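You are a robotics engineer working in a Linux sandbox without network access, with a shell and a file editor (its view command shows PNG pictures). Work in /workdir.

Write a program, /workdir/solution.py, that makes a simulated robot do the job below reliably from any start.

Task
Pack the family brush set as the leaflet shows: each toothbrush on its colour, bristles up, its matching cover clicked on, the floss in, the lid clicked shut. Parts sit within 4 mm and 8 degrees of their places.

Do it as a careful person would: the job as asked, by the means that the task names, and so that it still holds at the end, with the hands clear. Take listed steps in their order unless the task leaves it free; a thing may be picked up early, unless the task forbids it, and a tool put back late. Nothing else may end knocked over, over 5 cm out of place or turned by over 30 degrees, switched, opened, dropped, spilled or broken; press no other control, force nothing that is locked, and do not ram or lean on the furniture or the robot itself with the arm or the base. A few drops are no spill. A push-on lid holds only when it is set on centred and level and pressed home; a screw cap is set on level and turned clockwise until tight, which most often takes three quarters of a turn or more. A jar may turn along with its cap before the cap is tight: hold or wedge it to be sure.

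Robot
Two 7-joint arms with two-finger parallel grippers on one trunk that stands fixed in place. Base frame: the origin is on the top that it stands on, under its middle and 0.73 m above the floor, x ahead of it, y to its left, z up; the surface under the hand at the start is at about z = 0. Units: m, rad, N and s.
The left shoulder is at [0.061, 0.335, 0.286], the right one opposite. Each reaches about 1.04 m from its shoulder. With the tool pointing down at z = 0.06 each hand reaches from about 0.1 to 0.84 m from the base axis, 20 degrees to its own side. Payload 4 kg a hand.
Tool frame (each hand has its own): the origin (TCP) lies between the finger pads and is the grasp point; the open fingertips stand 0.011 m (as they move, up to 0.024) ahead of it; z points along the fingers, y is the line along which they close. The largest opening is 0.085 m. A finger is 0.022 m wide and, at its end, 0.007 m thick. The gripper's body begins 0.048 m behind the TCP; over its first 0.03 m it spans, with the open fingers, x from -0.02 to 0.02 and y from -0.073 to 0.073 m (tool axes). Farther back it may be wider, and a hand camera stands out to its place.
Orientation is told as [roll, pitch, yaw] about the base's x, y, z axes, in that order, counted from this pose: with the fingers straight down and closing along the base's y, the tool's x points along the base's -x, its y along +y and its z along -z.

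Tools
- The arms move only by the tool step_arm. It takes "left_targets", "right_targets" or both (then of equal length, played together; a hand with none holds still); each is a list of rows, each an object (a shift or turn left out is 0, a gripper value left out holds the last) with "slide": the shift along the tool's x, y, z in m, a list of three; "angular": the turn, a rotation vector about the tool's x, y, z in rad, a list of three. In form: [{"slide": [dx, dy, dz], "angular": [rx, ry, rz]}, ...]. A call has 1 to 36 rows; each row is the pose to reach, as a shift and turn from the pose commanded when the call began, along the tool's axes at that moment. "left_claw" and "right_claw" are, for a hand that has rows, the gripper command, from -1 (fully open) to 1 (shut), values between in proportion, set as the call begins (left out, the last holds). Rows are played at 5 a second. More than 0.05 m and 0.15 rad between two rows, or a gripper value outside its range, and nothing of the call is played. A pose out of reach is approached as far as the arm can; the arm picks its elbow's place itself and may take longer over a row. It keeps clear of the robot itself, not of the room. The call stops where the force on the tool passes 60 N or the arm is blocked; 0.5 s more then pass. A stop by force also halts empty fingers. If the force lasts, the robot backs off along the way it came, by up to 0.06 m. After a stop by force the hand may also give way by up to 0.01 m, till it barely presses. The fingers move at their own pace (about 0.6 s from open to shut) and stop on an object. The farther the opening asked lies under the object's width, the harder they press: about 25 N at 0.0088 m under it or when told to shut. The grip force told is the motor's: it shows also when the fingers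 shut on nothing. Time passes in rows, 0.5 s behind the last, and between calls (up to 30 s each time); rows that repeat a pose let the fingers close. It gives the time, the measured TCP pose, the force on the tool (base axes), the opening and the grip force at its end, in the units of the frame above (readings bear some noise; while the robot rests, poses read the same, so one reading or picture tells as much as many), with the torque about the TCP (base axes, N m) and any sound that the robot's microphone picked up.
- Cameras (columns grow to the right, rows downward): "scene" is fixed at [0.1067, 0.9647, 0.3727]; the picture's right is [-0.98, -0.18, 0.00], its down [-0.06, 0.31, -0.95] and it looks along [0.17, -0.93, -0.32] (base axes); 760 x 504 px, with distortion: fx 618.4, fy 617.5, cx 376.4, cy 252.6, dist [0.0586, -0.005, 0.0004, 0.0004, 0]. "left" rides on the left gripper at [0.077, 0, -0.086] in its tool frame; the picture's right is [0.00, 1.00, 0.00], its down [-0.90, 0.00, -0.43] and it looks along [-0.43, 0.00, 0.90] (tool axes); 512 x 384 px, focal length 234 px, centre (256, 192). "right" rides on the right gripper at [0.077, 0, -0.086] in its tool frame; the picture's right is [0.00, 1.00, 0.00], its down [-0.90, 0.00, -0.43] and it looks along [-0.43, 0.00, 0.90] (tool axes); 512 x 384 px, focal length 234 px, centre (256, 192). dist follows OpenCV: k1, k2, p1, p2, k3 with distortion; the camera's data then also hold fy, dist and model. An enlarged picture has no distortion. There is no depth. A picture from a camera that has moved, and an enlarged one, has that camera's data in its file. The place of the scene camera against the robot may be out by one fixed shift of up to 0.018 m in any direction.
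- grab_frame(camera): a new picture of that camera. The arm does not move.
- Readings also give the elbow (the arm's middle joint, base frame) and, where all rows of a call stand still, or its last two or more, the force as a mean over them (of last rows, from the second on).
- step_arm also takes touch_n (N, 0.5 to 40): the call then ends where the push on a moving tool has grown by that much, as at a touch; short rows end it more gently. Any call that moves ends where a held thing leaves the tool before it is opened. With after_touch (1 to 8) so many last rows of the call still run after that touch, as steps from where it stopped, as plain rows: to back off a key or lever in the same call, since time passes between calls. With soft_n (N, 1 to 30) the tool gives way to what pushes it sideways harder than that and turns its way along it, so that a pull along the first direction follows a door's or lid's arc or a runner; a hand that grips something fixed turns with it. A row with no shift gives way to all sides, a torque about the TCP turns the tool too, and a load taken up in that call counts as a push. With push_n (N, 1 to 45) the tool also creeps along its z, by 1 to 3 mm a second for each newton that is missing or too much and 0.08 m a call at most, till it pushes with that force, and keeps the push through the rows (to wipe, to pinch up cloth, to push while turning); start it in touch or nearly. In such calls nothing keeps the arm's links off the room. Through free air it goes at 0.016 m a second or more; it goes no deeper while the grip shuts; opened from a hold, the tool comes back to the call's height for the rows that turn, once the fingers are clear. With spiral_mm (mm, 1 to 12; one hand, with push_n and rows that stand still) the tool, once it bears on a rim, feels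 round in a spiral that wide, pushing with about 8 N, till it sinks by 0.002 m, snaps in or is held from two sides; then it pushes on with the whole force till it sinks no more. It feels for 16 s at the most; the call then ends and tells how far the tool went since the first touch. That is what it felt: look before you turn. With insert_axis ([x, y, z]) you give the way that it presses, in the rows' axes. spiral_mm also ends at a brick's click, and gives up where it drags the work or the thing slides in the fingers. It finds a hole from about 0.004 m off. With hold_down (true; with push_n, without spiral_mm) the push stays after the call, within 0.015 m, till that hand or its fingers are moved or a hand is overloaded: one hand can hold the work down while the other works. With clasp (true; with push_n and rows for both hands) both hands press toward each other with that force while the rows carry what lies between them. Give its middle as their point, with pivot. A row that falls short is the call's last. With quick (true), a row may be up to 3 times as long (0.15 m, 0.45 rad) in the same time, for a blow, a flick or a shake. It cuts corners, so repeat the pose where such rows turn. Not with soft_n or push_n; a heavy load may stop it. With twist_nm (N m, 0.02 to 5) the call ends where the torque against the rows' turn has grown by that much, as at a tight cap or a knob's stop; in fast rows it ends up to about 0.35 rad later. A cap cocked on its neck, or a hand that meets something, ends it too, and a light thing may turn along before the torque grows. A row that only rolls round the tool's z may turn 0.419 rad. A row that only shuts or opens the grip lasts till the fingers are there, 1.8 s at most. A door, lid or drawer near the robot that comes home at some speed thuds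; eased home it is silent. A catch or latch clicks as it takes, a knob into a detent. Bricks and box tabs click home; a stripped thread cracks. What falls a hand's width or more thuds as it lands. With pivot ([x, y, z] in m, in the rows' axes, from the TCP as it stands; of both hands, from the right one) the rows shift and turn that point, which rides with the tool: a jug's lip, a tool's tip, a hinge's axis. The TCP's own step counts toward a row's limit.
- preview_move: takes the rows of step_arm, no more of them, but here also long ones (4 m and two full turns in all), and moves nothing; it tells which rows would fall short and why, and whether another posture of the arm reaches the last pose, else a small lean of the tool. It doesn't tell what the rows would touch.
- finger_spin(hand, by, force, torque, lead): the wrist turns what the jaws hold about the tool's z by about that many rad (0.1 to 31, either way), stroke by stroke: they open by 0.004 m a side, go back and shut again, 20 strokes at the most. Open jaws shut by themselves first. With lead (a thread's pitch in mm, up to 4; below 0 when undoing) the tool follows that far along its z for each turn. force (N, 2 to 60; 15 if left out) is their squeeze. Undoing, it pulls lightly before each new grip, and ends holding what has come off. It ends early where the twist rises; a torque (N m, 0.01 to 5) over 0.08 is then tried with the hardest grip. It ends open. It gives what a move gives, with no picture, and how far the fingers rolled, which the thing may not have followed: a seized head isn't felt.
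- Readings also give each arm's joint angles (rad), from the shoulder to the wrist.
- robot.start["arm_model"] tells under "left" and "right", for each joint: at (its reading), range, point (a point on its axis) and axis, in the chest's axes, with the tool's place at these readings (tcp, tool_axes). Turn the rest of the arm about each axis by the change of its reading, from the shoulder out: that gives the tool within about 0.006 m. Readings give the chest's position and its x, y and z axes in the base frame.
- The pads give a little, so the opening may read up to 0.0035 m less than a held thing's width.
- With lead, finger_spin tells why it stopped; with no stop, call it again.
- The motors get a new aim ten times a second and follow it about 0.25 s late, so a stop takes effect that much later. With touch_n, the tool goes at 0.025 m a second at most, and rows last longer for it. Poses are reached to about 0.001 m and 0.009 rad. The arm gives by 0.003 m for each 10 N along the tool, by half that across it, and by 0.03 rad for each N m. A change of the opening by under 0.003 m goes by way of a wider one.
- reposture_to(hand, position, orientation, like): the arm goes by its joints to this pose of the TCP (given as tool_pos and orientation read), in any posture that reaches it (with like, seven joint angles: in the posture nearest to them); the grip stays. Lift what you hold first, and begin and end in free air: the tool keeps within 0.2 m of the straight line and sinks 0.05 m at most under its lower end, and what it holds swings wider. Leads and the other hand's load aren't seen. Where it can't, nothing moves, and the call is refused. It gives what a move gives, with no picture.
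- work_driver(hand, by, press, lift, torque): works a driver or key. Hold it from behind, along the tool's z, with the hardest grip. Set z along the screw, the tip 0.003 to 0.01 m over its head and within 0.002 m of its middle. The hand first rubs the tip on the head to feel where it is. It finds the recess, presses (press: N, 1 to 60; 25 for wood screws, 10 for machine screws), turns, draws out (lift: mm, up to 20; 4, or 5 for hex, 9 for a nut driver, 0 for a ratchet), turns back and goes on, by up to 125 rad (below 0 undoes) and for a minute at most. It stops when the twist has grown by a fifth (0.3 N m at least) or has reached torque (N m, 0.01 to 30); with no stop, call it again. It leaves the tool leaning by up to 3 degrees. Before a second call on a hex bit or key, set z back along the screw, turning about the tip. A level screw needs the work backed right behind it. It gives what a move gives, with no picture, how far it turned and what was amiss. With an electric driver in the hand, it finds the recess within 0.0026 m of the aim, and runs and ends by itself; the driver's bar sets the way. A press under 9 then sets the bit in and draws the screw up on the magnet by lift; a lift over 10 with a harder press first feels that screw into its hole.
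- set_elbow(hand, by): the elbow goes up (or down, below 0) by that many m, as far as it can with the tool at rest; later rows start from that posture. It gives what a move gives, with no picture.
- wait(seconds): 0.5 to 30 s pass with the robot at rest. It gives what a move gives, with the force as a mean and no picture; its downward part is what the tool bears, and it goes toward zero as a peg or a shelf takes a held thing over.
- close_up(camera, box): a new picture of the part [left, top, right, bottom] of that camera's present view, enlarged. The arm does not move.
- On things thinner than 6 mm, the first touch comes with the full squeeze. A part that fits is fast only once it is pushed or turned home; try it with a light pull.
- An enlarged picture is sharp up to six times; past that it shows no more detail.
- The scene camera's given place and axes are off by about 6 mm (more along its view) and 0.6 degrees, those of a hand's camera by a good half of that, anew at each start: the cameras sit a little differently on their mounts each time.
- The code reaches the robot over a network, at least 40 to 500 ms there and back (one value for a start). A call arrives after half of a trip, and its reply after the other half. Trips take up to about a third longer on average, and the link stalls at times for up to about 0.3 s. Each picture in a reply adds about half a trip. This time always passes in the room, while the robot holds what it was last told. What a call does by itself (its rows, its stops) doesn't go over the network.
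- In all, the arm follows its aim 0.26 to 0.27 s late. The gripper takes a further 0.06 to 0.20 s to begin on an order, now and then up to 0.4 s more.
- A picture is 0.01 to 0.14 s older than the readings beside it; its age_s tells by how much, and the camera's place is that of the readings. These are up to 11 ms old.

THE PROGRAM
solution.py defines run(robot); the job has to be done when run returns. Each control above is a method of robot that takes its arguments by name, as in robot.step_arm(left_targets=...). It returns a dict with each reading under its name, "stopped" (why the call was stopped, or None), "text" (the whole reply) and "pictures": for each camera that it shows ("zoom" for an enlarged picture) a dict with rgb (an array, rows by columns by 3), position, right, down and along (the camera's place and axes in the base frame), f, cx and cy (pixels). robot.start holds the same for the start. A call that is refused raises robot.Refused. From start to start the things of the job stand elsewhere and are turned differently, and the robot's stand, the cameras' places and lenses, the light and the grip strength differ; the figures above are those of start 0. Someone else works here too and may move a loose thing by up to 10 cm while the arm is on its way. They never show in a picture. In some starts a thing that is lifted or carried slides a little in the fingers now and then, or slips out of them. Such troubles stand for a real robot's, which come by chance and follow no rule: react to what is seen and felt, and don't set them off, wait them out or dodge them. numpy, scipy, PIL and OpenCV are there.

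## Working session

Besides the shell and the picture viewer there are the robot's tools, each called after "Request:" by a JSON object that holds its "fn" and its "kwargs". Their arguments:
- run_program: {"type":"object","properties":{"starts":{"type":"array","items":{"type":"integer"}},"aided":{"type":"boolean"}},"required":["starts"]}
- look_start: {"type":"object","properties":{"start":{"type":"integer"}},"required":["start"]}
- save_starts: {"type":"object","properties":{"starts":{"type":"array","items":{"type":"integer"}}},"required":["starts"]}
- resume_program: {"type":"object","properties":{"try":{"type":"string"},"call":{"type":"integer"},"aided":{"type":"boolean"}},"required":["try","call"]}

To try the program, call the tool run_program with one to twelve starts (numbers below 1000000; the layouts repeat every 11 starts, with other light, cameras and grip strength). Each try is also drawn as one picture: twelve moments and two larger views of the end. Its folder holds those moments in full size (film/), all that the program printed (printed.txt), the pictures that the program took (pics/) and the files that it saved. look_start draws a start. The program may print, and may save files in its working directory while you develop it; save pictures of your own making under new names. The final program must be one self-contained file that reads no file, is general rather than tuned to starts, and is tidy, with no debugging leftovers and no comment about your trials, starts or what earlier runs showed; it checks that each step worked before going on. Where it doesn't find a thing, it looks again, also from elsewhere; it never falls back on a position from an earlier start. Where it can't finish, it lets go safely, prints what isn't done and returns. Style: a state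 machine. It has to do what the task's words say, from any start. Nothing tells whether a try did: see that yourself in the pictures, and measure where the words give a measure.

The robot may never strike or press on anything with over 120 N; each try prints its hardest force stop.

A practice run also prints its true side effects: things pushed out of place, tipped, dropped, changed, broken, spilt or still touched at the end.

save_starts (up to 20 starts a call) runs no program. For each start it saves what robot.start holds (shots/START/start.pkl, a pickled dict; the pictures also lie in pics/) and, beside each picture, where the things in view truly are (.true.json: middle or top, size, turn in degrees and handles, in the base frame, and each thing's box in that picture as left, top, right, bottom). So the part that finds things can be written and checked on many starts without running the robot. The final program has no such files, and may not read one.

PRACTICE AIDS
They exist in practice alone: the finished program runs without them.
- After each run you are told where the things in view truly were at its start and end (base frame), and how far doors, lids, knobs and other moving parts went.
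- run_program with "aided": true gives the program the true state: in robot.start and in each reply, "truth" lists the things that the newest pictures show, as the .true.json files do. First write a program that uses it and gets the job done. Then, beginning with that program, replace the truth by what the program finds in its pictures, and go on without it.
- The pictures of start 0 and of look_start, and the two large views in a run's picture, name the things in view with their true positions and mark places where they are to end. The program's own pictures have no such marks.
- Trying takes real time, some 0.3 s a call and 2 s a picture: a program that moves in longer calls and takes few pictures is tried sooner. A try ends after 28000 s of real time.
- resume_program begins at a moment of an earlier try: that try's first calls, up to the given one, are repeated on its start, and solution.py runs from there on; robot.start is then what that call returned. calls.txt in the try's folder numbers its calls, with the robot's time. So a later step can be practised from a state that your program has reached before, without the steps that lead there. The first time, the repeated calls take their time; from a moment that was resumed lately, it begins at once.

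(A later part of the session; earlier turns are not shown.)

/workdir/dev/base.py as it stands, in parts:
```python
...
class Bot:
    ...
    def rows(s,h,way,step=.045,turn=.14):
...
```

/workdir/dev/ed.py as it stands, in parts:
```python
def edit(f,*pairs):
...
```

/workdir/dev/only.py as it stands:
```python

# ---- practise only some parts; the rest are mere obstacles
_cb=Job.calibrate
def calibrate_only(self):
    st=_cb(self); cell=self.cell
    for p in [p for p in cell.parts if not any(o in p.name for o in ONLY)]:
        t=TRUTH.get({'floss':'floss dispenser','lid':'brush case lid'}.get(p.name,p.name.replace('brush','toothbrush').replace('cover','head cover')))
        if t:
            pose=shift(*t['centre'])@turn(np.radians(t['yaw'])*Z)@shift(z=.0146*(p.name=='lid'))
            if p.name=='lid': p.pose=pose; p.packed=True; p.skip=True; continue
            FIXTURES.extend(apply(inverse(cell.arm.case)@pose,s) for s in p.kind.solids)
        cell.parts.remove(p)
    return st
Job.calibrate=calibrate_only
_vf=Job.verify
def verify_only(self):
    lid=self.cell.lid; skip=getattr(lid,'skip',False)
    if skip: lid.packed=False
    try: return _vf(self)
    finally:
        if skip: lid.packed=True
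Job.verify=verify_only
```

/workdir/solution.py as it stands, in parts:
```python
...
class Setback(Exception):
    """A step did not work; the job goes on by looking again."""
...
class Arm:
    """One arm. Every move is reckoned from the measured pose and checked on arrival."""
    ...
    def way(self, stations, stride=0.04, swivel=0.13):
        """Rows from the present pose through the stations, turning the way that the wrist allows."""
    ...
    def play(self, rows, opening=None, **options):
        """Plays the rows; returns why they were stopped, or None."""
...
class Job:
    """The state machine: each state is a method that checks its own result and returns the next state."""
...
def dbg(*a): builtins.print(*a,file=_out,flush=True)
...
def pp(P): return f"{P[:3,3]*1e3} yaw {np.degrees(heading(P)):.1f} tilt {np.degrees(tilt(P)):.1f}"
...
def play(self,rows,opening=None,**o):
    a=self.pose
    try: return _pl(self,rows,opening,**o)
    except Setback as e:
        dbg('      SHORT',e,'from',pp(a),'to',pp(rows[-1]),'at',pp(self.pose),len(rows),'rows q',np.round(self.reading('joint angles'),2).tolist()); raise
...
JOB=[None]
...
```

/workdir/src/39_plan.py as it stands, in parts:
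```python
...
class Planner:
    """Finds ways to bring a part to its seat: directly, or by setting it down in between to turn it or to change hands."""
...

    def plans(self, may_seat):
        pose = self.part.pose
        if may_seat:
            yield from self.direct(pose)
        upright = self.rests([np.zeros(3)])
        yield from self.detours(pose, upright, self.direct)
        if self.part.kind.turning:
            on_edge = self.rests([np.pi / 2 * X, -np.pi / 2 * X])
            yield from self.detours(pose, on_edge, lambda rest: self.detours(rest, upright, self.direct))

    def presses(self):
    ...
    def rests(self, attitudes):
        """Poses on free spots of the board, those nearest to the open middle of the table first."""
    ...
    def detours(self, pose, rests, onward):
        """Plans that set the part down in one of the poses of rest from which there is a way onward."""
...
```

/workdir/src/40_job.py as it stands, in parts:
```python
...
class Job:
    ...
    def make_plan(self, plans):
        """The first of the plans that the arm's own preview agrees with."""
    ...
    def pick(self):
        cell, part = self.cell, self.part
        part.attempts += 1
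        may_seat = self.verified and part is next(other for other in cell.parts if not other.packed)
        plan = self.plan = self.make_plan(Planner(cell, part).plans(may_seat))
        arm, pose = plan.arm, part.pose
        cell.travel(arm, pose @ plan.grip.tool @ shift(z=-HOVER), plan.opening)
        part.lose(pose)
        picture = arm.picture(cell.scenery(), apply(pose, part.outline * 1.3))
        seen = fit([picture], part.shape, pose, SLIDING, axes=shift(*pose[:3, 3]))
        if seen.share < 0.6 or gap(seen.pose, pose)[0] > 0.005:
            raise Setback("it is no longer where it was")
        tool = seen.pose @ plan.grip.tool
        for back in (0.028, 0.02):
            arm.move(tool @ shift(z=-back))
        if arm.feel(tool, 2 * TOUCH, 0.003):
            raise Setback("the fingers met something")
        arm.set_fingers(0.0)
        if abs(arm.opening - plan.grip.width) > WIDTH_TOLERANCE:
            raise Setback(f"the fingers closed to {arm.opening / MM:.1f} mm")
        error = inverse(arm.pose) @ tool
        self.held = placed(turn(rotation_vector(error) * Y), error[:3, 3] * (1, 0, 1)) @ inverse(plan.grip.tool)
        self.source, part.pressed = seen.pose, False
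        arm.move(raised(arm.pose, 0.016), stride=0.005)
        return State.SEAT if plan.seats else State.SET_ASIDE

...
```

Request:
{"fn": "run_program", "kwargs": {"starts": [14,18,21,19], "aided": true}}

```text
start 14: the program ran to its end; ended at 289 s after 222 calls; force stops 0; side effects: none; picture: runs/023_start14/film.png
truly, at the start (base frame, m): blue toothbrush middle [0.265, 0.229, 0.026], turned -90.0 degrees; pink toothbrush middle [0.365, 0.229, 0.026], turned -90.0 degrees; green toothbrush middle [0.215, 0.229, 0.026], turned -90.0 degrees; orange toothbrush middle [0.315, 0.229, 0.026], turned -90.0 degrees; blue head cover middle [0.455, -0.054, 0.015], turned -135.0 degrees; pink head cover middle [0.386, -0.226, 0.017], turned 69.0 degrees; green head cover middle [0.465, -0.226, 0.01], turned 110.0 degrees; orange head cover middle [0.466, 0.199, 0.01], turned 102.0 degrees; brush case lid middle [0.248, -0.38, 0.03], turned -164.0 degrees; brush case middle [0.275, -0.03, 0.019], turned -90.0 degrees; brush set board middle [0.31, -0.03, 0.012], turned -90.0 degrees; brush set leaflet middle [0.603, 0.039, 0.133], turned -94.0 degrees
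truly, at the end (base frame, m): blue toothbrush middle [0.265, 0.229, 0.026], turned -90.0 degrees; pink toothbrush middle [0.365, 0.229, 0.026], turned -90.0 degrees; green toothbrush middle [0.215, 0.229, 0.026], turned -90.0 degrees; orange toothbrush middle [0.315, 0.229, 0.026], turned -90.0 degrees; floss dispenser middle [0.145, 0.144, 0.014], turned 148.0 degrees; blue head cover middle [0.455, -0.054, 0.015], turned -135.0 degrees; pink head cover middle [0.386, -0.226, 0.017], turned 69.0 degrees; green head cover middle [0.465, -0.226, 0.01], turned 110.0 degrees; orange head cover middle [0.466, 0.199, 0.01], turned 102.0 degrees; brush case lid middle [0.274, -0.021, 0.04], turned -91.0 degrees; blue plug middle [0.258, 0.672, 0.006], turned -90.0 degrees; slip printer middle [0.425, 0.74, 0.064], turned -90.0 degrees
Could not take it (lid): no grip reaches it
Could not take it (lid): no grip reaches it
Could not take it (lid): no grip reaches it
Could not take it (lid): no grip reaches it
Could not take it (lid): no grip reaches it
Could not take it (lid): no grip reaches it
Could not take it (lid): no grip reaches it
Not packed: lid.

start 18: the program ran to its end; ended at 275 s after 204 calls; force stops 0; side effects: none; picture: runs/023_start18/film.png
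truly, at the start (base frame, m): blue toothbrush middle [0.215, 0.379, 0.026], turned -90.0 degrees; pink toothbrush middle [0.315, 0.379, 0.026], turned -90.0 degrees; green toothbrush middle [0.165, 0.379, 0.026], turned -90.0 degrees; orange toothbrush middle [0.265, 0.379, 0.026], turned -90.0 degrees; floss dispenser middle [0.382, 0.339, 0.019], turned -115.0 degrees; blue head cover middle [0.41, 0.175, 0.013], turned 35.0 degrees; pink head cover middle [0.359, -0.025, 0.017], turned 151.0 degrees; green head cover middle [0.414, 0.127, 0.011], turned -44.0 degrees; orange head cover middle [0.372, 0.456, 0.017], turned -44.0 degrees; brush case lid middle [0.193, -0.116, 0.032], turned -169.0 degrees; brush set leaflet middle [0.557, 0.148, 0.133], turned -87.0 degrees; brush set board middle [0.26, 0.12, 0.012], turned -90.0 degrees; brush case middle [0.225, 0.12, 0.019], turned -90.0 degrees; slip printer middle [0.375, 0.89, 0.064], turned -90.0 degrees
truly, at the end (base frame, m): blue toothbrush middle [0.215, 0.379, 0.026], turned -90.0 degrees; pink toothbrush middle [0.315, 0.379, 0.026], turned -90.0 degrees; green toothbrush middle [0.165, 0.379, 0.026], turned -90.0 degrees; orange toothbrush middle [0.265, 0.379, 0.026], turned -90.0 degrees; floss dispenser middle [0.382, 0.339, 0.019], turned -115.0 degrees; blue head cover middle [0.41, 0.175, 0.013], turned 35.0 degrees; pink head cover middle [0.359, -0.025, 0.017], turned 151.0 degrees; green head cover middle [0.414, 0.127, 0.011], turned -44.0 degrees; orange head cover middle [0.372, 0.456, 0.017], turned -44.0 degrees; brush case lid middle [0.225, 0.12, 0.036], turned 90.0 degrees
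The set is packed and the lid has clicked shut.

start 21: the program ran to its end; ended at 231 s after 199 calls; force stops 0; side effects: none; picture: runs/023_start21/film.png
truly, at the start (base frame, m): blue toothbrush middle [0.265, 0.429, 0.026], turned -90.0 degrees; pink toothbrush middle [0.365, 0.429, 0.026], turned -90.0 degrees; green toothbrush middle [0.215, 0.429, 0.026], turned -90.0 degrees; orange toothbrush middle [0.315, 0.429, 0.026], turned -90.0 degrees; floss dispenser middle [0.172, 0.471, 0.019], turned 107.0 degrees; blue head cover middle [0.229, -0.144, 0.017], turned 131.0 degrees; pink head cover middle [0.465, 0.446, 0.011], turned -60.0 degrees; green head cover middle [0.435, 0.388, 0.017], turned -12.0 degrees; orange head cover middle [0.302, 0.038, 0.017], turned -13.0 degrees; brush case lid middle [0.358, -0.119, 0.032], turned -89.0 degrees; brush case middle [0.275, 0.17, 0.019], turned -90.0 degrees; brush set board middle [0.31, 0.17, 0.012], turned -90.0 degrees; brush set leaflet middle [0.613, 0.217, 0.133], turned -90.0 degrees
truly, at the end (base frame, m): blue toothbrush middle [0.265, 0.429, 0.026], turned -90.0 degrees; pink toothbrush middle [0.365, 0.429, 0.026], turned -90.0 degrees; green toothbrush middle [0.215, 0.429, 0.026], turned -90.0 degrees; orange toothbrush middle [0.315, 0.429, 0.026], turned -90.0 degrees; floss dispenser middle [0.172, 0.471, 0.019], turned 107.0 degrees; blue head cover middle [0.229, -0.144, 0.017], turned 131.0 degrees; pink head cover middle [0.465, 0.446, 0.011], turned -60.0 degrees; green head cover middle [0.435, 0.388, 0.017], turned -12.0 degrees; orange head cover middle [0.302, 0.034, 0.017], turned -5.0 degrees; brush case lid middle [0.262, 0.15, 0.043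], turned -90.0 degrees
Could not take it (lid): no grip reaches it
Could not take it (lid): no grip reaches it
Could not take it (lid): no grip reaches it
Could not take it (lid): no grip reaches it
Could not take it (lid): no grip reaches it
Could not take it (lid): no grip reaches it
Could not take it (lid): no grip reaches it
Not packed: lid.

start 19: the program ran to its end; ended at 327 s after 224 calls; force stops 0; side effects: none; picture: runs/023_start19/film.png
truly, at the start (base frame, m): blue toothbrush middle [0.265, 0.329, 0.026], turned -90.0 degrees; pink toothbrush middle [0.365, 0.329, 0.026], turned -90.0 degrees; green toothbrush middle [0.215, 0.329, 0.026], turned -90.0 degrees; orange toothbrush middle [0.315, 0.329, 0.026], turned -90.0 degrees; floss dispenser middle [0.461, 0.148, 0.016], turned -103.0 degrees; blue head cover middle [0.412, 0.31, 0.017], turned -88.0 degrees; pink head cover middle [0.418, 0.415, 0.017], turned -43.0 degrees; green head cover middle [0.456, -0.058, 0.015], turned 45.0 degrees; orange head cover middle [0.439, -0.141, 0.017], turned -4.0 degrees; brush case lid middle [0.244, -0.273, 0.031], turned 80.0 degrees; slip printer middle [0.425, 0.84, 0.064], turned -90.0 degrees; brush set board middle [0.31, 0.07, 0.012], turned -90.0 degrees; brush case middle [0.275, 0.07, 0.019], turned -90.0 degrees; blue plug middle [0.258, 0.772, 0.006], turned -90.0 degrees; brush set leaflet middle [0.61, 0.146, 0.133], turned -90.0 degrees
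truly, at the end (base frame, m): blue toothbrush middle [0.265, 0.329, 0.026], turned -90.0 degrees; pink toothbrush middle [0.365, 0.329, 0.026], turned -90.0 degrees; green toothbrush middle [0.215, 0.329, 0.026], turned -90.0 degrees; orange toothbrush middle [0.315, 0.329, 0.026], turned -90.0 degrees; floss dispenser middle [0.461, 0.148, 0.016], turned -103.0 degrees; blue head cover middle [0.412, 0.31, 0.017], turned -88.0 degrees; pink head cover middle [0.418, 0.415, 0.017], turned -43.0 degrees; green head cover middle [0.456, -0.058, 0.015], turned 45.0 degrees; orange head cover middle [0.439, -0.141, 0.017], turned -4.0 degrees; brush case lid middle [0.275, 0.071, 0.036], turned -90.0 degrees; blue plug middle [0.258, 0.772, 0.006], turned -90.0 degrees; slip printer middle [0.425, 0.84, 0.064], turned -90.0 degrees
The set is packed and the lid has clicked shut.
```

```bash
cd /workdir; for s in 14 18 21 19; do echo == $s; sed -n '/^SEAT lid/,$p' runs/023_start$s/debug.txt | grep -v "in hand" | awk '/  step [0-9]/{n++; last=$0; if(n==1||/snap/||/spiral/)print; next} {if(last!="")print last; last=""; n=0; print}' | cut -c1-230 | head -32; done
```

```text
== 14
SEAT lid call 114 t 175
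   INJECTED [-11.5   3.5   0. ]
      step feel [278.8 -10.5  76.7]
      step 121 [279.3  -9.8  86.3] F [0.4 0.1 0.6] w 16.1 stopped in row 12 (right hand) 
      step 133 [273.  -16.4  79.5] F [12.3 -3.6  5.9] w 16.1  
   SPIRAL None
      step 134 [273.1 -15.9  79.5] F [ 8.6 -2.5  2.4] w 16.1  
      step 136 [273.6 -15.9  79.4] F [ 1.  -0.2 -0.4] w 20.1  
SEARCH lid call 137 t 220
   examine lid pics [23, 24, 25] seat[10.   1.8  6. ] rot [ 0.   0.  -0.6] share 0.98/247 TRUE [274. -21.  40.] yaw -91.0 tilt 3
PICK lid call 148 t 228
!! Could not take it (lid): no grip reaches it
RECOVER lid call 148 t 228
      step 149 [ 289.4 -141.   139.7] F [ 0.3  0.2 -0.6] w 85.5  
      step 149 [ 289.4 -141.   139.7] F [ 0.3  0.2 -0.6] w 85.5  
SEARCH lid call 149 t 230
   examine lid pics [26, 27, 28] seat[9.8 1.8 5.7] rot [ 0.   0.  -0.8] share 0.98/256 TRUE [274. -21.  40.] yaw -91.0 tilt 3
PICK lid call 159 t 235
!! Could not take it (lid): no grip reaches it
RECOVER lid call 159 t 235
      step 160 [344.7 -36.3 136.9] F [ 0.6  0.3 -0.3] w 85.5  
      step 160 [344.7 -36.3 136.9] F [ 0.6  0.3 -0.3] w 85.5  
SEARCH lid call 160 t 237
   examine lid pics [29, 30, 31] seat[10.   1.8  5.6] rot [ 0.   0.  -0.7] share 0.98/256 TRUE [274. -21.  40.] yaw -91.0 tilt 3
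PICK lid call 170 t 242
!! Could not take it (lid): no grip reaches it
RECOVER lid call 170 t 242
      step 171 [214.1 -59.  136.2] F [-0.3 -0.9 -0.3] w 85.5  
      step 171 [214.1 -59.  136.2] F [-0.3 -0.9 -0.3] w 85.5  
SEARCH lid call 171 t 244
   examine lid pics [32, 33, 34] seat[9.9 1.6 6.2] rot [ 0.   0.  -0.7] share 0.99/254 TRUE [274. -21.  40.] yaw -91.0 tilt 3
PICK lid call 181 t 249
== 18
SEAT lid call 99 t 138
   INJECTED [  5.7 -10.5   0. ]
      step feel [235.7 122.9  69. ]
      step 106 [235.6 122.7  78.6] F [0.5 0.4 0.2] w 15.9 stopped in row 11 (left hand): 
      step 114 [231.7 123.   78.1] F [ 0.7 -0.9  6.2] w 15.9  
   SPIRAL None
      step 115 [231.3 123.5  78.1] F [-0.8  0.1  1.1] w 15.9  
      step 116 [231.3 123.5  78.1] F [ 0.6 -0.6  0. ] w 19.9  
SEARCH lid call 117 t 178
   examine lid pics [22, 23, 24] seat[ 7.9 -7.6  9.6] rot [0. 0. 2.] share 0.97/271 TRUE [232. 127.  44.] yaw 92.0 tilt 4
PICK lid call 128 t 188
   plan left cost 0.4 grip [ 0.   0.  18.9] z [0.0, 0.0, -1.0] x [-1.0, 0.0, 0.0] w 16 open 32 to [ 279.2 -160.4   47.1] yaw 0.0 tilt 0.0 (2 calls)
   pick lid pics [25] [ 0.2 -0.1 -0. ] rot [ 0.   0.  -0.5] share 0.85/75 TRUE [232. 127.  44.] yaw 92.0 tilt 4 bias [-0.1  1.4 -0. ]
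      step feel [233.3 127.6  78.2]
      step 136 [233.3 127.8  78.7] F [-0.7  0.1 -0.4] w 31.5  
      step 137 [233.3 127.7  78.8] F [-0.2 -0.9  0.2] w 16.1  
SET_ASIDE lid call 138 t 200
      step feel [ 279.1 -161.8   66.6]
      step 141 [ 278.2 -162.3   67.8] F [0.2 0.2 0.1] w 15.9 stopped in row 11 (left hand): 
      step 142 [ 278.2 -162.3   67.9] F [ 0.3  0.3 -0.4] w 19.9  
SEARCH lid call 143 t 210
   examine lid pics [26, 27, 28] [ 277.5 -162.5   46.5] yaw -0.0 tilt 0.0 share 0.99/432 TRUE [ 279. -162.   32.] yaw 0.0 tilt 0
VERIFY lid call 153 t 217
PICK lid call 163 t 224
   plan left cost 0.2 grip [-2.4  0.  19.9] z [0.1, 0.0, -1.0] x [-1.0, 0.0, -0.1] w 16 open 32 SEAT (2 calls)
   pick lid pics [32] [-0.3  0.1 -0. ] rot [0. 0. 0.] share 1.00/128 TRUE [ 279. -162.   32.] yaw 0.0 tilt 0 bias [ 0.8 -0.1  0.1]
      step feel [ 275.5 -162.3   66.6]
      step 171 [ 276.2 -163.2   66.8] F [ 1.  -0.3  0.3] w 32.5  
      step 172 [ 276.2 -163.1   66.7] F [-0.8  0.  -1.1] w 16.0  
SEAT lid call 173 t 235
      step feel [225.1 117.7  70.2]
      step 180 [224.6 118.   71.9] F [ 0.1 -0.4  0.7] w 16.0 stopped in row 15 (left hand): 
== 21
SEAT lid call 98 t 128
   INJECTED [10.7 -5.5  0. ]
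      step feel [270.  157.   70.4]
      step 105 [270.1 157.3  79.7] F [-0.2  0.5  0.2] w 16.0 stopped in row 11 (left hand): 
      step 113 [262.5 147.6  79.1] F [2.9 1.1 5.2] w 16.0  
   SPIRAL None
      step 114 [262.  148.   79.3] F [ 2.1  0.3 -0.7] w 16.0  
      step 115 [261.6 147.8  78.7] F [-0.5  0.1 -0.2] w 20.2  
SEARCH lid call 116 t 167
   examine lid pics [22, 23, 24] [260.1 148.5  57.9] yaw 89.5 tilt 0.0 share 0.93/203 TRUE [262. 150.  43.] yaw -90.0 tilt 4
PICK lid call 126 t 174
!! Could not take it (lid): no grip reaches it
RECOVER lid call 126 t 174
      step 127 [367.  197.1 137.3] F [-1.  -0.5 -0.3] w 85.2  
      step 127 [367.  197.1 137.3] F [-1.  -0.5 -0.3] w 85.2  
SEARCH lid call 127 t 176
   examine lid pics [25, 26, 27] [260.3 148.4  58. ] yaw 89.6 tilt 0.0 share 0.92/219 TRUE [262. 150.  43.] yaw -90.0 tilt 4
PICK lid call 137 t 181
!! Could not take it (lid): no grip reaches it
RECOVER lid call 137 t 181
      step 138 [306.4  96.6 137.1] F [ 0.6  0.1 -0.4] w 85.2  
      step 138 [306.4  96.6 137.1] F [ 0.6  0.1 -0.4] w 85.2  
SEARCH lid call 138 t 183
   examine lid pics [28, 29, 30] [260.3 148.7  58.6] yaw 89.5 tilt 0.0 share 0.94/218 TRUE [262. 150.  43.] yaw -90.0 tilt 4
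PICK lid call 148 t 188
!! Could not take it (lid): no grip reaches it
RECOVER lid call 148 t 188
      step 149 [262.6 219.2 137.7] F [-0.4 -0.3 -0.1] w 85.2  
      step 149 [262.6 219.2 137.7] F [-0.4 -0.3 -0.1] w 85.2  
SEARCH lid call 149 t 190
   examine lid pics [31, 32, 33] [260.2 148.5  58.4] yaw 89.6 tilt 0.0 share 0.95/220 TRUE [262. 150.  43.] yaw -90.0 tilt 4
PICK lid call 159 t 195
== 19
SEAT lid call 118 t 196
   INJECTED [11.3  4.1  0. ]
      step feel [279.7  59.6  70.2]
      step 125 [280.6  58.7  78.5] F [ 0.3 -0.2  0.2] w 15.8 stopped in row 13 (left hand): 
      step 135 [275.1  60.6  72.7] F [-1.1  0.2  1.3] w 16.3 stopped in row 2 (left hand):  
   SPIRAL stopped in row 2 (left hand): it sank and bears again, or is held from two sides; the commanded pose is now the measured one
      step 136 [275.1  60.6  72.6] F [ 0.2  0.1 -0.5] w 20.1  
      step 136 [275.1  60.6  72.6] F [ 0.2  0.1 -0.5] w 20.1  
SEARCH lid call 137 t 229
   examine lid pics [23, 24, 25] seat[-11.    0.9   4.9] rot [ 0.  -0.  -0.3] share 0.97/262 TRUE [274.  59.  40.] yaw 90.0 tilt 3
PICK lid call 147 t 236
   plan left cost 0.0 grip [ 0.   0.  18.9] z [0.0, 0.0, -1.0] x [-1.0, 0.0, 0.0] w 16 open 32 to [ 290.6 -169.5   46.7] yaw 0.0 tilt 0.0 (2 calls)
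   pick lid pics [26] [0.2 0.1 0. ] rot [-0.  -0.  -0.1] share 1.00/76 TRUE [274.  59.  40.] yaw 90.0 tilt 3 bias [-0.4 -0.3  0.1]
      step feel [274.1  59.3  73.2]
      step 155 [275.4  60.   71.8] F [ 0.6 -1.2  1.4] w 31.8  
      step 156 [275.9  59.2  71.1] F [ 0.3 -0.5  0.1] w 16.0  
SET_ASIDE lid call 157 t 248
      step feel [ 290.1 -169.2   63.6]
      step 160 [ 291.1 -167.5   66.1] F [-0.9  0.5  1. ] w 16.0 stopped in row 10 (left hand): 
      step 161 [ 291.3 -168.1   65.7] F [-0.3  0.  -0.3] w 19.9  
SEARCH lid call 162 t 258
   examine lid pics [27, 28, 29] [ 292.3 -167.6   46.4] yaw 179.8 tilt 0.0 share 1.00/422 TRUE [ 292. -168.   32.] yaw 0.0 tilt 0
VERIFY lid call 172 t 265
PICK lid call 182 t 272
   plan left cost 0.0 grip [ 0.   0.  18.9] z [0.0, 0.0, -1.0] x [-1.0, 0.0, 0.0] w 16 open 32 SEAT (2 calls)
   pick lid pics [33] [ 0.1  0.  -0. ] rot [ 0.  0. -0.] share 1.00/132 TRUE [ 292. -168.   32.] yaw 0.0 tilt 0 bias [ 0.8 -1.2  0.7]
      step feel [ 291.4 -168.8   66.1]
      step 190 [ 290.7 -168.2   66.7] F [-0.4 -0.2  0.2] w 32.4  
      step 191 [ 290.6 -168.2   66.9] F [-0.4  0.3 -0.2] w 15.8  
SEAT lid call 192 t 286
      step feel [275.2  71.3  69.9]
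      step 199 [275.7  71.5  72.1] F [-0.3 -0.5  1. ] w 15.8 stopped in row 16 (left hand): 
```

```bash
cd /workdir; cat > /tmp/e2.py <<'EOF'
from ed import edit
edit('src/39_plan.py',('''    def plans(self, may_seat):
        pose = self.part.pose
        if may_seat:
            yield from self.direct(pose)
        upright = self.rests([np.zeros(3)])
        yield from self.detours(pose, upright, self.direct)
        if self.part.kind.turning:
            on_edge = self.rests([np.pi / 2 * X, -np.pi / 2 * X])
            yield from self.detours(pose, on_edge, lambda rest: self.detours(rest, upright, self.direct))
''','''    def indirect(self, pose):
        upright = self.rests([np.zeros(3)])
        yield from self.detours(pose, upright, self.direct)
        if self.part.kind.turning:
            on_edge = self.rests([np.pi / 2 * X, -np.pi / 2 * X])
            yield from self.detours(pose, on_edge, lambda rest: self.detours(rest, upright, self.direct))
'''))
edit('src/40_job.py',('''        may_seat = self.verified and part is next(other for other in cell.parts if not other.packed)
        plan = self.plan = self.make_plan(Planner(cell, part).plans(may_seat))
''','''        planner, is_next = Planner(cell, part), part is next(other for other in cell.parts if not other.packed)
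        direct, indirect = planner.direct(part.pose) if is_next else (), planner.indirect(part.pose)
        # A lid that has not clicked is better set aside, so that what lies under it can be checked.
        plan = self.plan = self.make_plan(itertools.chain(*((direct, indirect) if self.verified else (indirect, direct))))
'''))
EOF
./py /tmp/e2.py; ./build; grep -h "^!!" runs/018_start*/debug.txt runs/019_start*/debug.txt | sed 's/[0-9.]* mm/N mm/' | sort | uniq -c | sort -rn | head -40; for d in runs/018_* runs/019_*; do grep -H -A8 -E "left the tool|has slipped" $d/debug.txt | grep -E "left the tool|has slipped|examine" | grep -v " step " | cut -c1-210; done
```

```text
     57 !! Could not find the case and the leaflet (lid): the case is not in sight
     36 !! Could not calibrate the hands' cameras on the case (lid): the right camera's pictures of the case do not agree
     18 !! Could not calibrate the hands' cameras on the case (lid): the left camera has too few views of the case
     16 !! The set is packed and the lid has clicked shut.
      8 !! Could not put it in its place and press it home (floss): it cannot be made out in the hand
      5 !! Could not take it (pink cover): no grip reaches it
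      4 !! Could not find a part and measure how it lies (floss): it is nowhere to be seen
      3 !! Could not put it in its place and press it home (lid): the right arm fell short by N mm and 0.00 rad
      3 !! Could not check the case and all that is in it (lid): the case is not where it was
      2 !! Not packed: floss, lid.
      2 !! Could not find a part and measure how it lies (blue cover): it is nowhere to be seen
      1 !! Not packed: orange brush, green brush, pink brush, blue brush, orange cover, green cover, pink cover, blue cover, floss, lid.
      1 !! Not packed: lid.
      1 !! Not packed: blue cover, floss, lid.
      1 !! Not packed: blue brush, green brush, pink brush, orange brush, blue cover, green cover, pink cover, orange cover, floss, lid.
      1 !! Could not take it (pink cover): it is no longer where it was
      1 !! Could not take it (orange cover): it is no longer where it was
      1 !! Could not take it (floss): reposture_to was refused: it found no way there; nothing moved
      1 !! Could not take it (floss): it is no longer where it was
      1 !! Could not take it (blue cover): it is no longer where it was
      1 !! Could not set it down, to take it anew (floss): stopped in row 10 (right hand): the held thing left the tool; the commanded pose is now the measured one
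      1 !! Could not set it down, to take it anew (blue cover): stopped in row 2 (right hand): the held thing left the tool; the commanded pose is now the measured one
      1 !! Could not set it down, to take it anew (blue cover): stopped in row 18 (left hand): the held thing left the tool; the commanded pose is now the measured one
      1 !! Could not set it down, to take it anew (blue cover): stopped in row 15 (right hand): the held thing left the tool; the commanded pose is now the measured one
      1 !! Could not put it in its place and press it home (lid): stopped in row 8 (right hand): the held thing left the tool; the commanded pose is now the measured one
      1 !! Could not put it in its place and press it home (lid): stopped in row 10 (right hand): the held thing left the tool; the commanded pose is now the measured one
      1 !! Could not put it in its place and press it home (floss): stopped in row 9 (right hand): the held thing left the tool; the commanded pose is now the measured one
      1 !! Could not find a part and measure how it lies (blue cover): the left arm has no free way
      1 !! Could not calibrate the hands' cameras on the case (lid): the left arm has no free way
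runs/018_start0/debug.txt:!! Could not set it down, to take it anew (blue cover): stopped in row 2 (right hand): the held thing left the tool; the commanded pose is now the measured one
runs/018_start0/debug.txt-   examine blue cover pics [94, 95, 96] [291.2  44.4  18.5] yaw -32.2 tilt 89.8 share 0.97/283 TRUE [291.  44.  20.] yaw -32.0 tilt 90
runs/018_start1/debug.txt:!! Could not put it in its place and press it home (lid): stopped in row 8 (right hand): the held thing left the tool; the commanded pose is now the measured one
runs/018_start1/debug.txt-   examine lid pics [104, 105, 106] [314.  -43.2  61.7] yaw 32.9 tilt 0.0 share 0.28/435 TRUE [ 328. -147.   32.] yaw 32.0 tilt 0
runs/018_start1/debug.txt-   examine lid pics [109, 110, 111] [ 328.5 -147.    45.7] yaw 32.4 tilt 0.0 share 0.84/426 TRUE [ 328. -147.   32.] yaw 32.0 tilt 0
runs/018_start3/debug.txt:!! Could not put it in its place and press it home (floss): stopped in row 9 (right hand): the held thing left the tool; the commanded pose is now the measured one
runs/018_start3/debug.txt-   examine floss pics [112, 113, 114] [151.9 126.3  14.3] yaw 161.7 tilt 13.4 share 0.87/443 TRUE [152. 127.  15.] yaw 162.0 tilt 13
runs/018_start5/debug.txt:!! Could not set it down, to take it anew (floss): stopped in row 10 (right hand): the held thing left the tool; the commanded pose is now the measured one
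runs/018_start5/debug.txt-   examine floss pics [97, 98, 99] [352.1 229.5  38.3] yaw 155.6 tilt 176.5 share 0.00/391 TRUE [243. 237.  19.] yaw -175.0 tilt 0
runs/018_start5/debug.txt:!! Could not put it in its place and press it home (lid): stopped in row 10 (right hand): the held thing left the tool; the commanded pose is now the measured one
runs/018_start5/debug.txt-   examine lid pics [117, 118, 119] [302.2 -32.9  71. ] yaw -9.7 tilt 0.0 share 0.09/358 TRUE [ 343. -164.   32.] yaw -86.0 tilt 0
runs/018_start5/debug.txt-   examine lid pics [122, 123, 124] [ 343.  -164.7   45.1] yaw -85.4 tilt 0.0 share 0.84/435 TRUE [ 343. -164.   32.] yaw -86.0 tilt 0
runs/018_start6/debug.txt:!! Could not set it down, to take it anew (blue cover): stopped in row 18 (left hand): the held thing left the tool; the commanded pose is now the measured one
runs/018_start6/debug.txt-   examine blue cover pics [91, 92, 93] [473.5  -8.3  46.9] yaw -28.5 tilt 92.2 share 0.17/260 TRUE [478.   0.  18.] yaw 29.0 tilt 90
runs/018_start6/debug.txt-   examine blue cover pics [96, 97, 98] [479.8  -1.1  14.1] yaw 96.7 tilt 100.7 share 0.35/206 TRUE [478.   0.  18.] yaw 29.0 tilt 90
runs/019_start11/debug.txt:!! Could not set it down, to take it anew (blue cover): stopped in row 15 (right hand): the held thing left the tool; the commanded pose is now the measured one
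runs/019_start11/debug.txt-   examine blue cover pics [94, 95, 96] [294.5 -61.4  16.6] yaw -125.5 tilt 179.4 share 0.93/196 TRUE [295. -61.  17.] yaw -125.0 tilt 180
```

```bash
cd /workdir; cat > dev/inject_drop.py <<'EOF'

# ---- practice drops of our own making
RNG=np.random.default_rng(); DROPPED=set(); _fo=Arm.follow; CARRY=[False]
_ca=Job.carry
def carry(self,pose):
    CARRY[0]=self.part.name not in DROPPED and any(o in self.part.name for o in DROP) and RNG.random()<CHANCE
    try: _ca(self,pose)
    finally: CARRY[0]=False
Job.carry=carry
def follow(self,rows,opening=None):
    if CARRY[0] and len(rows)>3:
        CARRY[0]=False; DROPPED.add(JOB[0].part.name); k=RNG.integers(1,len(rows))
        _fo(self,rows[:k]); dbg('   INJECTED DROP at row',k,'of',len(rows),pp(self.pose@JOB[0].held)); self.play(self.way(rows[k:k+3],.025),min(self.opening+.02,.085))
        raise Setback('the held thing left the tool (injected)')
    return _fo(self,rows,opening)
Arm.follow=follow
EOF
./build; cat dev/only.py dev/inject_drop.py >> solution.py; echo "ONLY=['brush']; DROP=['brush']; CHANCE=1" >> solution.py; python -m py_compile solution.py
```

```text
(no output)
```

Request:
{"fn": "run_program", "kwargs": {"starts": [0,1,2,3,4,5], "aided": true}}

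```text
start 0: the program ran to its end; ended at 525 s after 403 calls; force stops 0; side effects: none; picture: runs/024_start0/film.png
truly, at the start (base frame, m): blue toothbrush middle [0.265, 0.429, 0.026], turned -90.0 degrees; pink toothbrush middle [0.365, 0.429, 0.026], turned -90.0 degrees; green toothbrush middle [0.215, 0.429, 0.026], turned -90.0 degrees; orange toothbrush middle [0.315, 0.429, 0.026], turned -90.0 degrees; floss dispenser middle [0.433, 0.367, 0.019], turned -70.0 degrees; blue head cover middle [0.149, 0.122, 0.01], turned 140.0 degrees; pink head cover middle [0.456, 0.17, 0.015], turned 127.0 degrees; green head cover middle [0.417, 0.235, 0.017], turned 87.0 degrees; orange head cover middle [0.164, 0.023, 0.015], turned 177.0 degrees; brush case lid middle [0.345, -0.161, 0.032], turned 28.0 degrees; brush case middle [0.275, 0.17, 0.019], turned -90.0 degrees; brush set board middle [0.31, 0.17, 0.012], turned -90.0 degrees; brush set leaflet middle [0.606, 0.216, 0.133], turned -87.0 degrees
truly, at the end (base frame, m): blue toothbrush middle [0.265, 0.429, 0.026], turned -90.0 degrees; pink toothbrush middle [0.369, 0.405, 0.026], turned -90.0 degrees; green toothbrush middle [0.278, 0.169, 0.026], turned -90.0 degrees; orange toothbrush middle [0.248, 0.167, 0.026], turned -90.0 degrees; floss dispenser middle [0.433, 0.367, 0.019], turned -70.0 degrees; blue head cover middle [0.149, 0.122, 0.01], turned 140.0 degrees; pink head cover middle [0.456, 0.17, 0.015], turned 127.0 degrees; green head cover middle [0.417, 0.235, 0.017], turned 87.0 degrees; orange head cover middle [0.164, 0.023, 0.015], turned 177.0 degrees; brush case lid middle [0.345, -0.161, 0.032], turned 28.0 degrees
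Could not put it in its place and press it home (orange brush): the held thing left the tool (injected)
Could not set it down, to take it anew (orange brush): it has slipped
Could not put it in its place and press it home (green brush): the held thing left the tool (injected)
Could not set it down, to take it anew (green brush): it has slipped
Could not put it in its place and press it home (pink brush): the held thing left the tool (injected)
Could not set it down, to take it anew (pink brush): it has slipped
Could not take it (pink brush): no grip reaches it
Could not take it (pink brush): no grip reaches it
Could not take it (pink brush): no grip reaches it
Could not take it (pink brush): no grip reaches it
Could not take it (pink brush): no grip reaches it
Could not take it (pink brush): no grip reaches it
Could not take it (pink brush): no grip reaches it
Not packed: pink brush, blue brush.

start 1: the program ran to its end; ended at 320 s after 242 calls; force stops 0; side effects: none; picture: runs/024_start1/film.png
truly, at the start (base frame, m): blue toothbrush middle [0.265, 0.429, 0.026], turned -90.0 degrees; pink toothbrush middle [0.365, 0.429, 0.026], turned -90.0 degrees; green toothbrush middle [0.215, 0.429, 0.026], turned -90.0 degrees; orange toothbrush middle [0.315, 0.429, 0.026], turned -90.0 degrees; floss dispenser middle [0.085, 0.231, 0.009], turned -175.0 degrees; blue head cover middle [0.42, 0.084, 0.017], turned 29.0 degrees; pink head cover middle [0.455, 0.171, 0.015], turned 133.0 degrees; green head cover middle [0.281, 0.304, 0.017], turned -176.0 degrees; orange head cover middle [0.428, 0.422, 0.017], turned 103.0 degrees; brush case lid middle [0.331, -0.159, 0.032], turned 30.0 degrees; brush set leaflet middle [0.603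, 0.283, 0.133], turned -88.0 degrees; brush set board middle [0.31, 0.17, 0.012], turned -90.0 degrees; brush case middle [0.275, 0.17, 0.019], turned -90.0 degrees; slip printer middle [0.425, 0.94, 0.064], turned -90.0 degrees
truly, at the end (base frame, m): blue toothbrush middle [0.265, 0.429, 0.026], turned -90.0 degrees; pink toothbrush middle [0.365, 0.429, 0.026], turned -90.0 degrees; green toothbrush middle [0.215, 0.429, 0.026], turned -90.0 degrees; orange toothbrush middle [0.291, 0.371, 0.027], turned -81.0 degrees; floss dispenser middle [0.085, 0.231, 0.009], turned -175.0 degrees; blue head cover middle [0.42, 0.084, 0.017], turned 29.0 degrees; pink head cover middle [0.455, 0.171, 0.015], turned 133.0 degrees; green head cover middle [0.281, 0.304, 0.017], turned -176.0 degrees; orange head cover middle [0.428, 0.422, 0.017], turned 103.0 degrees; brush case lid middle [0.331, -0.159, 0.032], turned 30.0 degrees
Could not put it in its place and press it home (orange brush): the held thing left the tool (injected)
Could not set it down, to take it anew (orange brush): it has slipped
Could not take it (orange brush): no grip reaches it
Could not take it (orange brush): no grip reaches it
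Could not take it (orange brush): no grip reaches it
Could not take it (orange brush): no grip reaches it
Could not take it (orange brush): no grip reaches it
Could not take it (orange brush): no grip reaches it
Could not take it (orange brush): no grip reaches it
Not packed: orange brush, green brush, pink brush, blue brush.

start 2: the program ran to its end; ended at 517 s after 430 calls; force stops 0; side effects: none; picture: runs/024_start2/film.png
truly, at the start (base frame, m): blue toothbrush middle [0.265, 0.229, 0.026], turned -90.0 degrees; pink toothbrush middle [0.365, 0.229, 0.026], turned -90.0 degrees; green toothbrush middle [0.215, 0.229, 0.026], turned -90.0 degrees; orange toothbrush middle [0.315, 0.229, 0.026], turned -90.0 degrees; floss dispenser middle [0.47, 0.226, 0.015], turned 39.0 degrees; blue head cover middle [0.154, -0.023, 0.007], turned 69.0 degrees; pink head cover middle [0.128, 0.198, 0.007], turned 133.0 degrees; green head cover middle [0.456, 0.048, 0.015], turned -33.0 degrees; orange head cover middle [0.447, -0.151, 0.017], turned 132.0 degrees; brush case lid middle [0.359, -0.33, 0.032], turned 94.0 degrees; brush set board middle [0.31, -0.03, 0.012], turned -90.0 degrees; brush case middle [0.275, -0.03, 0.019], turned -90.0 degrees; brush set leaflet middle [0.612, -0.035, 0.133], turned -92.0 degrees; slip printer middle [0.425, 0.74, 0.064], turned -90.0 degrees; blue plug middle [0.258, 0.672, 0.006], turned -90.0 degrees
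truly, at the end (base frame, m): blue toothbrush middle [0.337, -0.03, 0.026], turned -90.0 degrees; pink toothbrush middle [0.307, -0.03, 0.026], turned -90.0 degrees; green toothbrush middle [0.277, -0.031, 0.026], turned -90.0 degrees; orange toothbrush middle [0.247, -0.03, 0.026], turned -90.0 degrees; floss dispenser middle [0.47, 0.226, 0.015], turned 39.0 degrees; blue head cover middle [0.154, -0.023, 0.007], turned 69.0 degrees; pink head cover middle [0.128, 0.198, 0.007], turned 133.0 degrees; green head cover middle [0.456, 0.048, 0.015], turned -33.0 degrees; orange head cover middle [0.447, -0.151, 0.017], turned 132.0 degrees; brush case lid middle [0.359, -0.33, 0.032], turned 94.0 degrees
Could not put it in its place and press it home (orange brush): the held thing left the tool (injected)
Could not set it down, to take it anew (orange brush): it has slipped
Could not put it in its place and press it home (green brush): the held thing left the tool (injected)
Could not set it down, to take it anew (green brush): it has slipped
Could not put it in its place and press it home (pink brush): stopped in row 1 (left hand): the held thing left the tool; the commanded pose is now the measured one
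Could not put it in its place and press it home (blue brush): the held thing left the tool (injected)
Could not set it down, to take it anew (blue brush): it has slipped
The set is packed and the lid has clicked shut.

start 3: the program ran to its end; ended at 291 s after 257 calls; force stops 0; side effects: none; picture: runs/024_start3/film.png
truly, at the start (base frame, m): blue toothbrush middle [0.265, 0.229, 0.026], turned -90.0 degrees; pink toothbrush middle [0.365, 0.229, 0.026], turned -90.0 degrees; green toothbrush middle [0.215, 0.229, 0.026], turned -90.0 degrees; orange toothbrush middle [0.315, 0.229, 0.026], turned -90.0 degrees; blue head cover middle [0.455, -0.054, 0.015], turned -135.0 degrees; pink head cover middle [0.386, -0.226, 0.017], turned 69.0 degrees; green head cover middle [0.465, -0.226, 0.01], turned 110.0 degrees; orange head cover middle [0.466, 0.199, 0.01], turned 102.0 degrees; brush case lid middle [0.248, -0.38, 0.03], turned -164.0 degrees; brush case middle [0.275, -0.03, 0.019], turned -90.0 degrees; brush set board middle [0.31, -0.03, 0.012], turned -90.0 degrees; brush set leaflet middle [0.603, 0.039, 0.133], turned -94.0 degrees; slip printer middle [0.425, 0.74, 0.064], turned -90.0 degrees; blue plug middle [0.258, 0.672, 0.006], turned -90.0 degrees
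truly, at the end (base frame, m): blue toothbrush middle [0.265, 0.229, 0.026], turned -90.0 degrees; pink toothbrush middle [0.365, 0.229, 0.026], turned -90.0 degrees; green toothbrush middle [0.215, 0.229, 0.026], turned -90.0 degrees; orange toothbrush middle [0.289, 0.06, 0.028], turned -98.0 degrees; floss dispenser middle [0.145, 0.145, 0.014], turned 148.0 degrees; blue head cover middle [0.455, -0.054, 0.015], turned -135.0 degrees; pink head cover middle [0.386, -0.226, 0.017], turned 69.0 degrees; green head cover middle [0.465, -0.226, 0.01], turned 110.0 degrees; orange head cover middle [0.466, 0.199, 0.01], turned 102.0 degrees; brush case lid middle [0.248, -0.38, 0.03], turned -164.0 degrees; blue plug middle [0.258, 0.672, 0.006], turned -90.0 degrees; slip printer middle [0.425, 0.74, 0.064], turned -90.0 degrees
Could not put it in its place and press it home (orange brush): the held thing left the tool (injected)
Could not set it down, to take it anew (orange brush): it has slipped
Could not take it (orange brush): no grip reaches it
Could not take it (orange brush): no grip reaches it
Could not take it (orange brush): no grip reaches it
Could not take it (orange brush): no grip reaches it
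Could not take it (orange brush): no grip reaches it
Could not take it (orange brush): no grip reaches it
Could not take it (orange brush): no grip reaches it
Not packed: orange brush, green brush, pink brush, blue brush.

start 4: the program ran to its end; ended at 307 s after 262 calls; force stops 0; side effects: none; picture: runs/024_start4/film.png
truly, at the start (base frame, m): blue toothbrush middle [0.265, 0.329, 0.026], turned -90.0 degrees; pink toothbrush middle [0.365, 0.329, 0.026], turned -90.0 degrees; green toothbrush middle [0.215, 0.329, 0.026], turned -90.0 degrees; orange toothbrush middle [0.315, 0.329, 0.026], turned -90.0 degrees; floss dispenser middle [0.413, 0.322, 0.019], turned -21.0 degrees; blue head cover middle [0.184, -0.071, 0.017], turned 43.0 degrees; pink head cover middle [0.41, 0.134, 0.017], turned -144.0 degrees; green head cover middle [0.399, -0.046, 0.017], turned -47.0 degrees; orange head cover middle [0.428, 0.073, 0.017], turned -22.0 degrees; brush case lid middle [0.331, -0.205, 0.032], turned 104.0 degrees; brush set leaflet middle [0.606, 0.052, 0.133], turned -91.0 degrees; brush case middle [0.275, 0.07, 0.019], turned -90.0 degrees; brush set board middle [0.31, 0.07, 0.012], turned -90.0 degrees; slip printer middle [0.425, 0.84, 0.064], turned -90.0 degrees
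truly, at the end (base frame, m): blue toothbrush middle [0.265, 0.329, 0.026], turned -90.0 degrees; pink toothbrush middle [0.365, 0.329, 0.026], turned -90.0 degrees; green toothbrush middle [0.215, 0.329, 0.026], turned -90.0 degrees; orange toothbrush middle [0.289, 0.163, 0.027], turned -133.0 degrees; floss dispenser middle [0.413, 0.322, 0.019], turned -21.0 degrees; blue head cover middle [0.184, -0.071, 0.017], turned 43.0 degrees; pink head cover middle [0.41, 0.134, 0.017], turned -144.0 degrees; green head cover middle [0.399, -0.046, 0.017], turned -47.0 degrees; orange head cover middle [0.428, 0.073, 0.017], turned -22.0 degrees; brush case lid middle [0.331, -0.205, 0.032], turned 104.0 degrees; blue plug middle [0.258, 0.772, 0.006], turned -90.0 degrees; slip printer middle [0.425, 0.84, 0.064], turned -90.0 degrees
Could not put it in its place and press it home (orange brush): the held thing left the tool (injected)
Could not set it down, to take it anew (orange brush): it has slipped
Could not take it (orange brush): no grip reaches it
Could not take it (orange brush): no grip reaches it
Could not take it (orange brush): no grip reaches it
Could not take it (orange brush): no grip reaches it
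Could not take it (orange brush): no grip reaches it
Could not take it (orange brush): no grip reaches it
Could not take it (orange brush): no grip reaches it
Not packed: orange brush, green brush, pink brush, blue brush.

start 5: the program ran to its end; ended at 299 s after 239 calls; force stops 0; side effects: none; picture: runs/024_start5/film.png
truly, at the start (base frame, m): blue toothbrush middle [0.265, 0.329, 0.026], turned -90.0 degrees; pink toothbrush middle [0.365, 0.329, 0.026], turned -90.0 degrees; green toothbrush middle [0.215, 0.329, 0.026], turned -90.0 degrees; orange toothbrush middle [0.315, 0.329, 0.026], turned -90.0 degrees; floss dispenser middle [0.161, 0.242, 0.017], turned -150.0 degrees; pink head cover middle [0.181, 0.354, 0.017], turned -69.0 degrees; green head cover middle [0.334, 0.209, 0.017], turned -13.0 degrees; orange head cover middle [0.466, 0.192, 0.011], turned -65.0 degrees; brush case lid middle [0.36, -0.22, 0.032], turned -85.0 degrees; brush set board middle [0.31, 0.07, 0.012], turned -90.0 degrees; brush case middle [0.275, 0.07, 0.019], turned -90.0 degrees; brush set leaflet middle [0.61, 0.059, 0.133], turned -90.0 degrees; slip printer middle [0.425, 0.84, 0.064], turned -90.0 degrees; blue plug middle [0.258, 0.772, 0.006], turned -90.0 degrees
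truly, at the end (base frame, m): blue toothbrush middle [0.265, 0.329, 0.026], turned -90.0 degrees; pink toothbrush middle [0.365, 0.329, 0.026], turned -90.0 degrees; green toothbrush middle [0.215, 0.329, 0.026], turned -90.0 degrees; orange toothbrush middle [0.292, 0.278, 0.025], turned -89.0 degrees; floss dispenser middle [0.161, 0.242, 0.017], turned -150.0 degrees; blue head cover middle [0.187, -0.12, 0.017], turned 5.0 degrees; pink head cover middle [0.181, 0.354, 0.017], turned -69.0 degrees; green head cover middle [0.334, 0.209, 0.017], turned -13.0 degrees; orange head cover middle [0.466, 0.192, 0.011], turned -65.0 degrees; brush case lid middle [0.36, -0.22, 0.032], turned -85.0 degrees
Could not put it in its place and press it home (orange brush): the held thing left the tool (injected)
Could not set it down, to take it anew (orange brush): it has slipped
Could not take it (orange brush): no grip reaches it
Could not take it (orange brush): no grip reaches it
Could not take it (orange brush): no grip reaches it
Could not take it (orange brush): no grip reaches it
Could not take it (orange brush): no grip reaches it
Could not take it (orange brush): no grip reaches it
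Could not take it (orange brush): no grip reaches it
Not packed: orange brush, green brush, pink brush, blue brush.
```

```bash
cd /workdir; for s in 0 1 2 3 4 5; do echo == $s; grep -E "INJECTED|left the tool; " -A12 runs/024_start$s/debug.txt | grep -E "INJECTED|left the tool; |examine" | grep -v "  step"| cut -c1-200 | awk '/INJ|left the/{n=0} {n++; if(n<=2)print}'; done
```

```text
== 0
   INJECTED DROP at row 5 of 12 [293.  309.2  48.1] yaw 90.0 tilt 0.3
   examine orange brush pics [33, 34, 35] [293.9 306.9  27.3] yaw 88.4 tilt 0.0 share 0.98/362 TRUE [295. 306.  30.] yaw -92.0 tilt 2
   INJECTED DROP at row 7 of 12 [254.5 264.3  51.5] yaw 90.0 tilt 0.1
   examine green brush pics [45, 46, 47] [215.6 457.2  16.6] yaw -90.0 tilt 179.6 share 0.00/644 TRUE [262. 250.  32.] yaw -89.0 tilt 35
   INJECTED DROP at row 1 of 12 [359.8 406.7  43.5] yaw 89.9 tilt 0.4
   examine pink brush pics [62, 63, 64] [368.9 405.9  26.2] yaw 90.1 tilt 91.8 share 0.85/710 TRUE [369. 405.  26.] yaw -90.0 tilt 90
== 1
   INJECTED DROP at row 2 of 12 [304.6 380.8  45.2] yaw 89.8 tilt 0.3
   examine orange brush pics [33, 34, 35] [291.1 370.2  26.4] yaw 98.7 tilt 90.2 share 0.91/551 TRUE [291. 371.  27.] yaw -81.0 tilt 90
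== 2
   INJECTED DROP at row 4 of 12 [290.2 134.6  46.5] yaw 90.0 tilt 0.4
   examine orange brush pics [34, 35, 36] [288.1 124.9  27. ] yaw 90.5 tilt 0.0 share 0.97/425 TRUE [289. 124.  29.] yaw -89.0 tilt 2
   INJECTED DROP at row 2 of 12 [226.4 181.7  43.6] yaw 90.0 tilt 0.3
   examine green brush pics [46, 47, 48] [232.8 176.   25.1] yaw 93.6 tilt 21.7 share 0.93/624 TRUE [232. 176.  26.] yaw -86.0 tilt 19
!! Could not put it in its place and press it home (pink brush): stopped in row 1 (left hand): the held thing left the tool; the commanded pose is now the measured one
   examine pink brush pics [58, 59, 60] [364.  229.9  25.9] yaw 90.0 tilt 0.0 share 0.95/861 TRUE [365. 230.  26.] yaw -90.0 tilt 0
   INJECTED DROP at row 5 of 12 [297.3 111.4  48.3] yaw 89.6 tilt 0.2
   examine blue brush pics [70, 71, 72] [294.5 103.6  29.4] yaw 87.9 tilt 20.5 share 0.99/559 TRUE [295. 104.  29.] yaw -92.0 tilt 20
== 3
   INJECTED DROP at row 7 of 12 [271.1  63.3  49.3] yaw 90.0 tilt 0.3
   examine orange brush pics [34, 35, 36] [311.8 226.5  17.6] yaw 82.9 tilt 178.3 share 0.00/585 TRUE [289.  60.  28.] yaw -98.0 tilt 171
== 4
   INJECTED DROP at row 7 of 12 [271.  161.9  52.1] yaw 89.8 tilt 0.1
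   examine orange brush pics [34, 35, 36] [313.6 356.6  17.1] yaw -89.8 tilt 179.7 share 0.00/613 TRUE [289. 163.  27.] yaw -133.0 tilt 170
== 5
   INJECTED DROP at row 2 of 12 [302.4 282.7  44.1] yaw 90.0 tilt 0.3
   examine orange brush pics [34, 35, 36] [291.4 278.4  24.7] yaw 90.7 tilt 89.3 share 0.85/576 TRUE [292. 278.  25.] yaw -89.0 tilt 90
```

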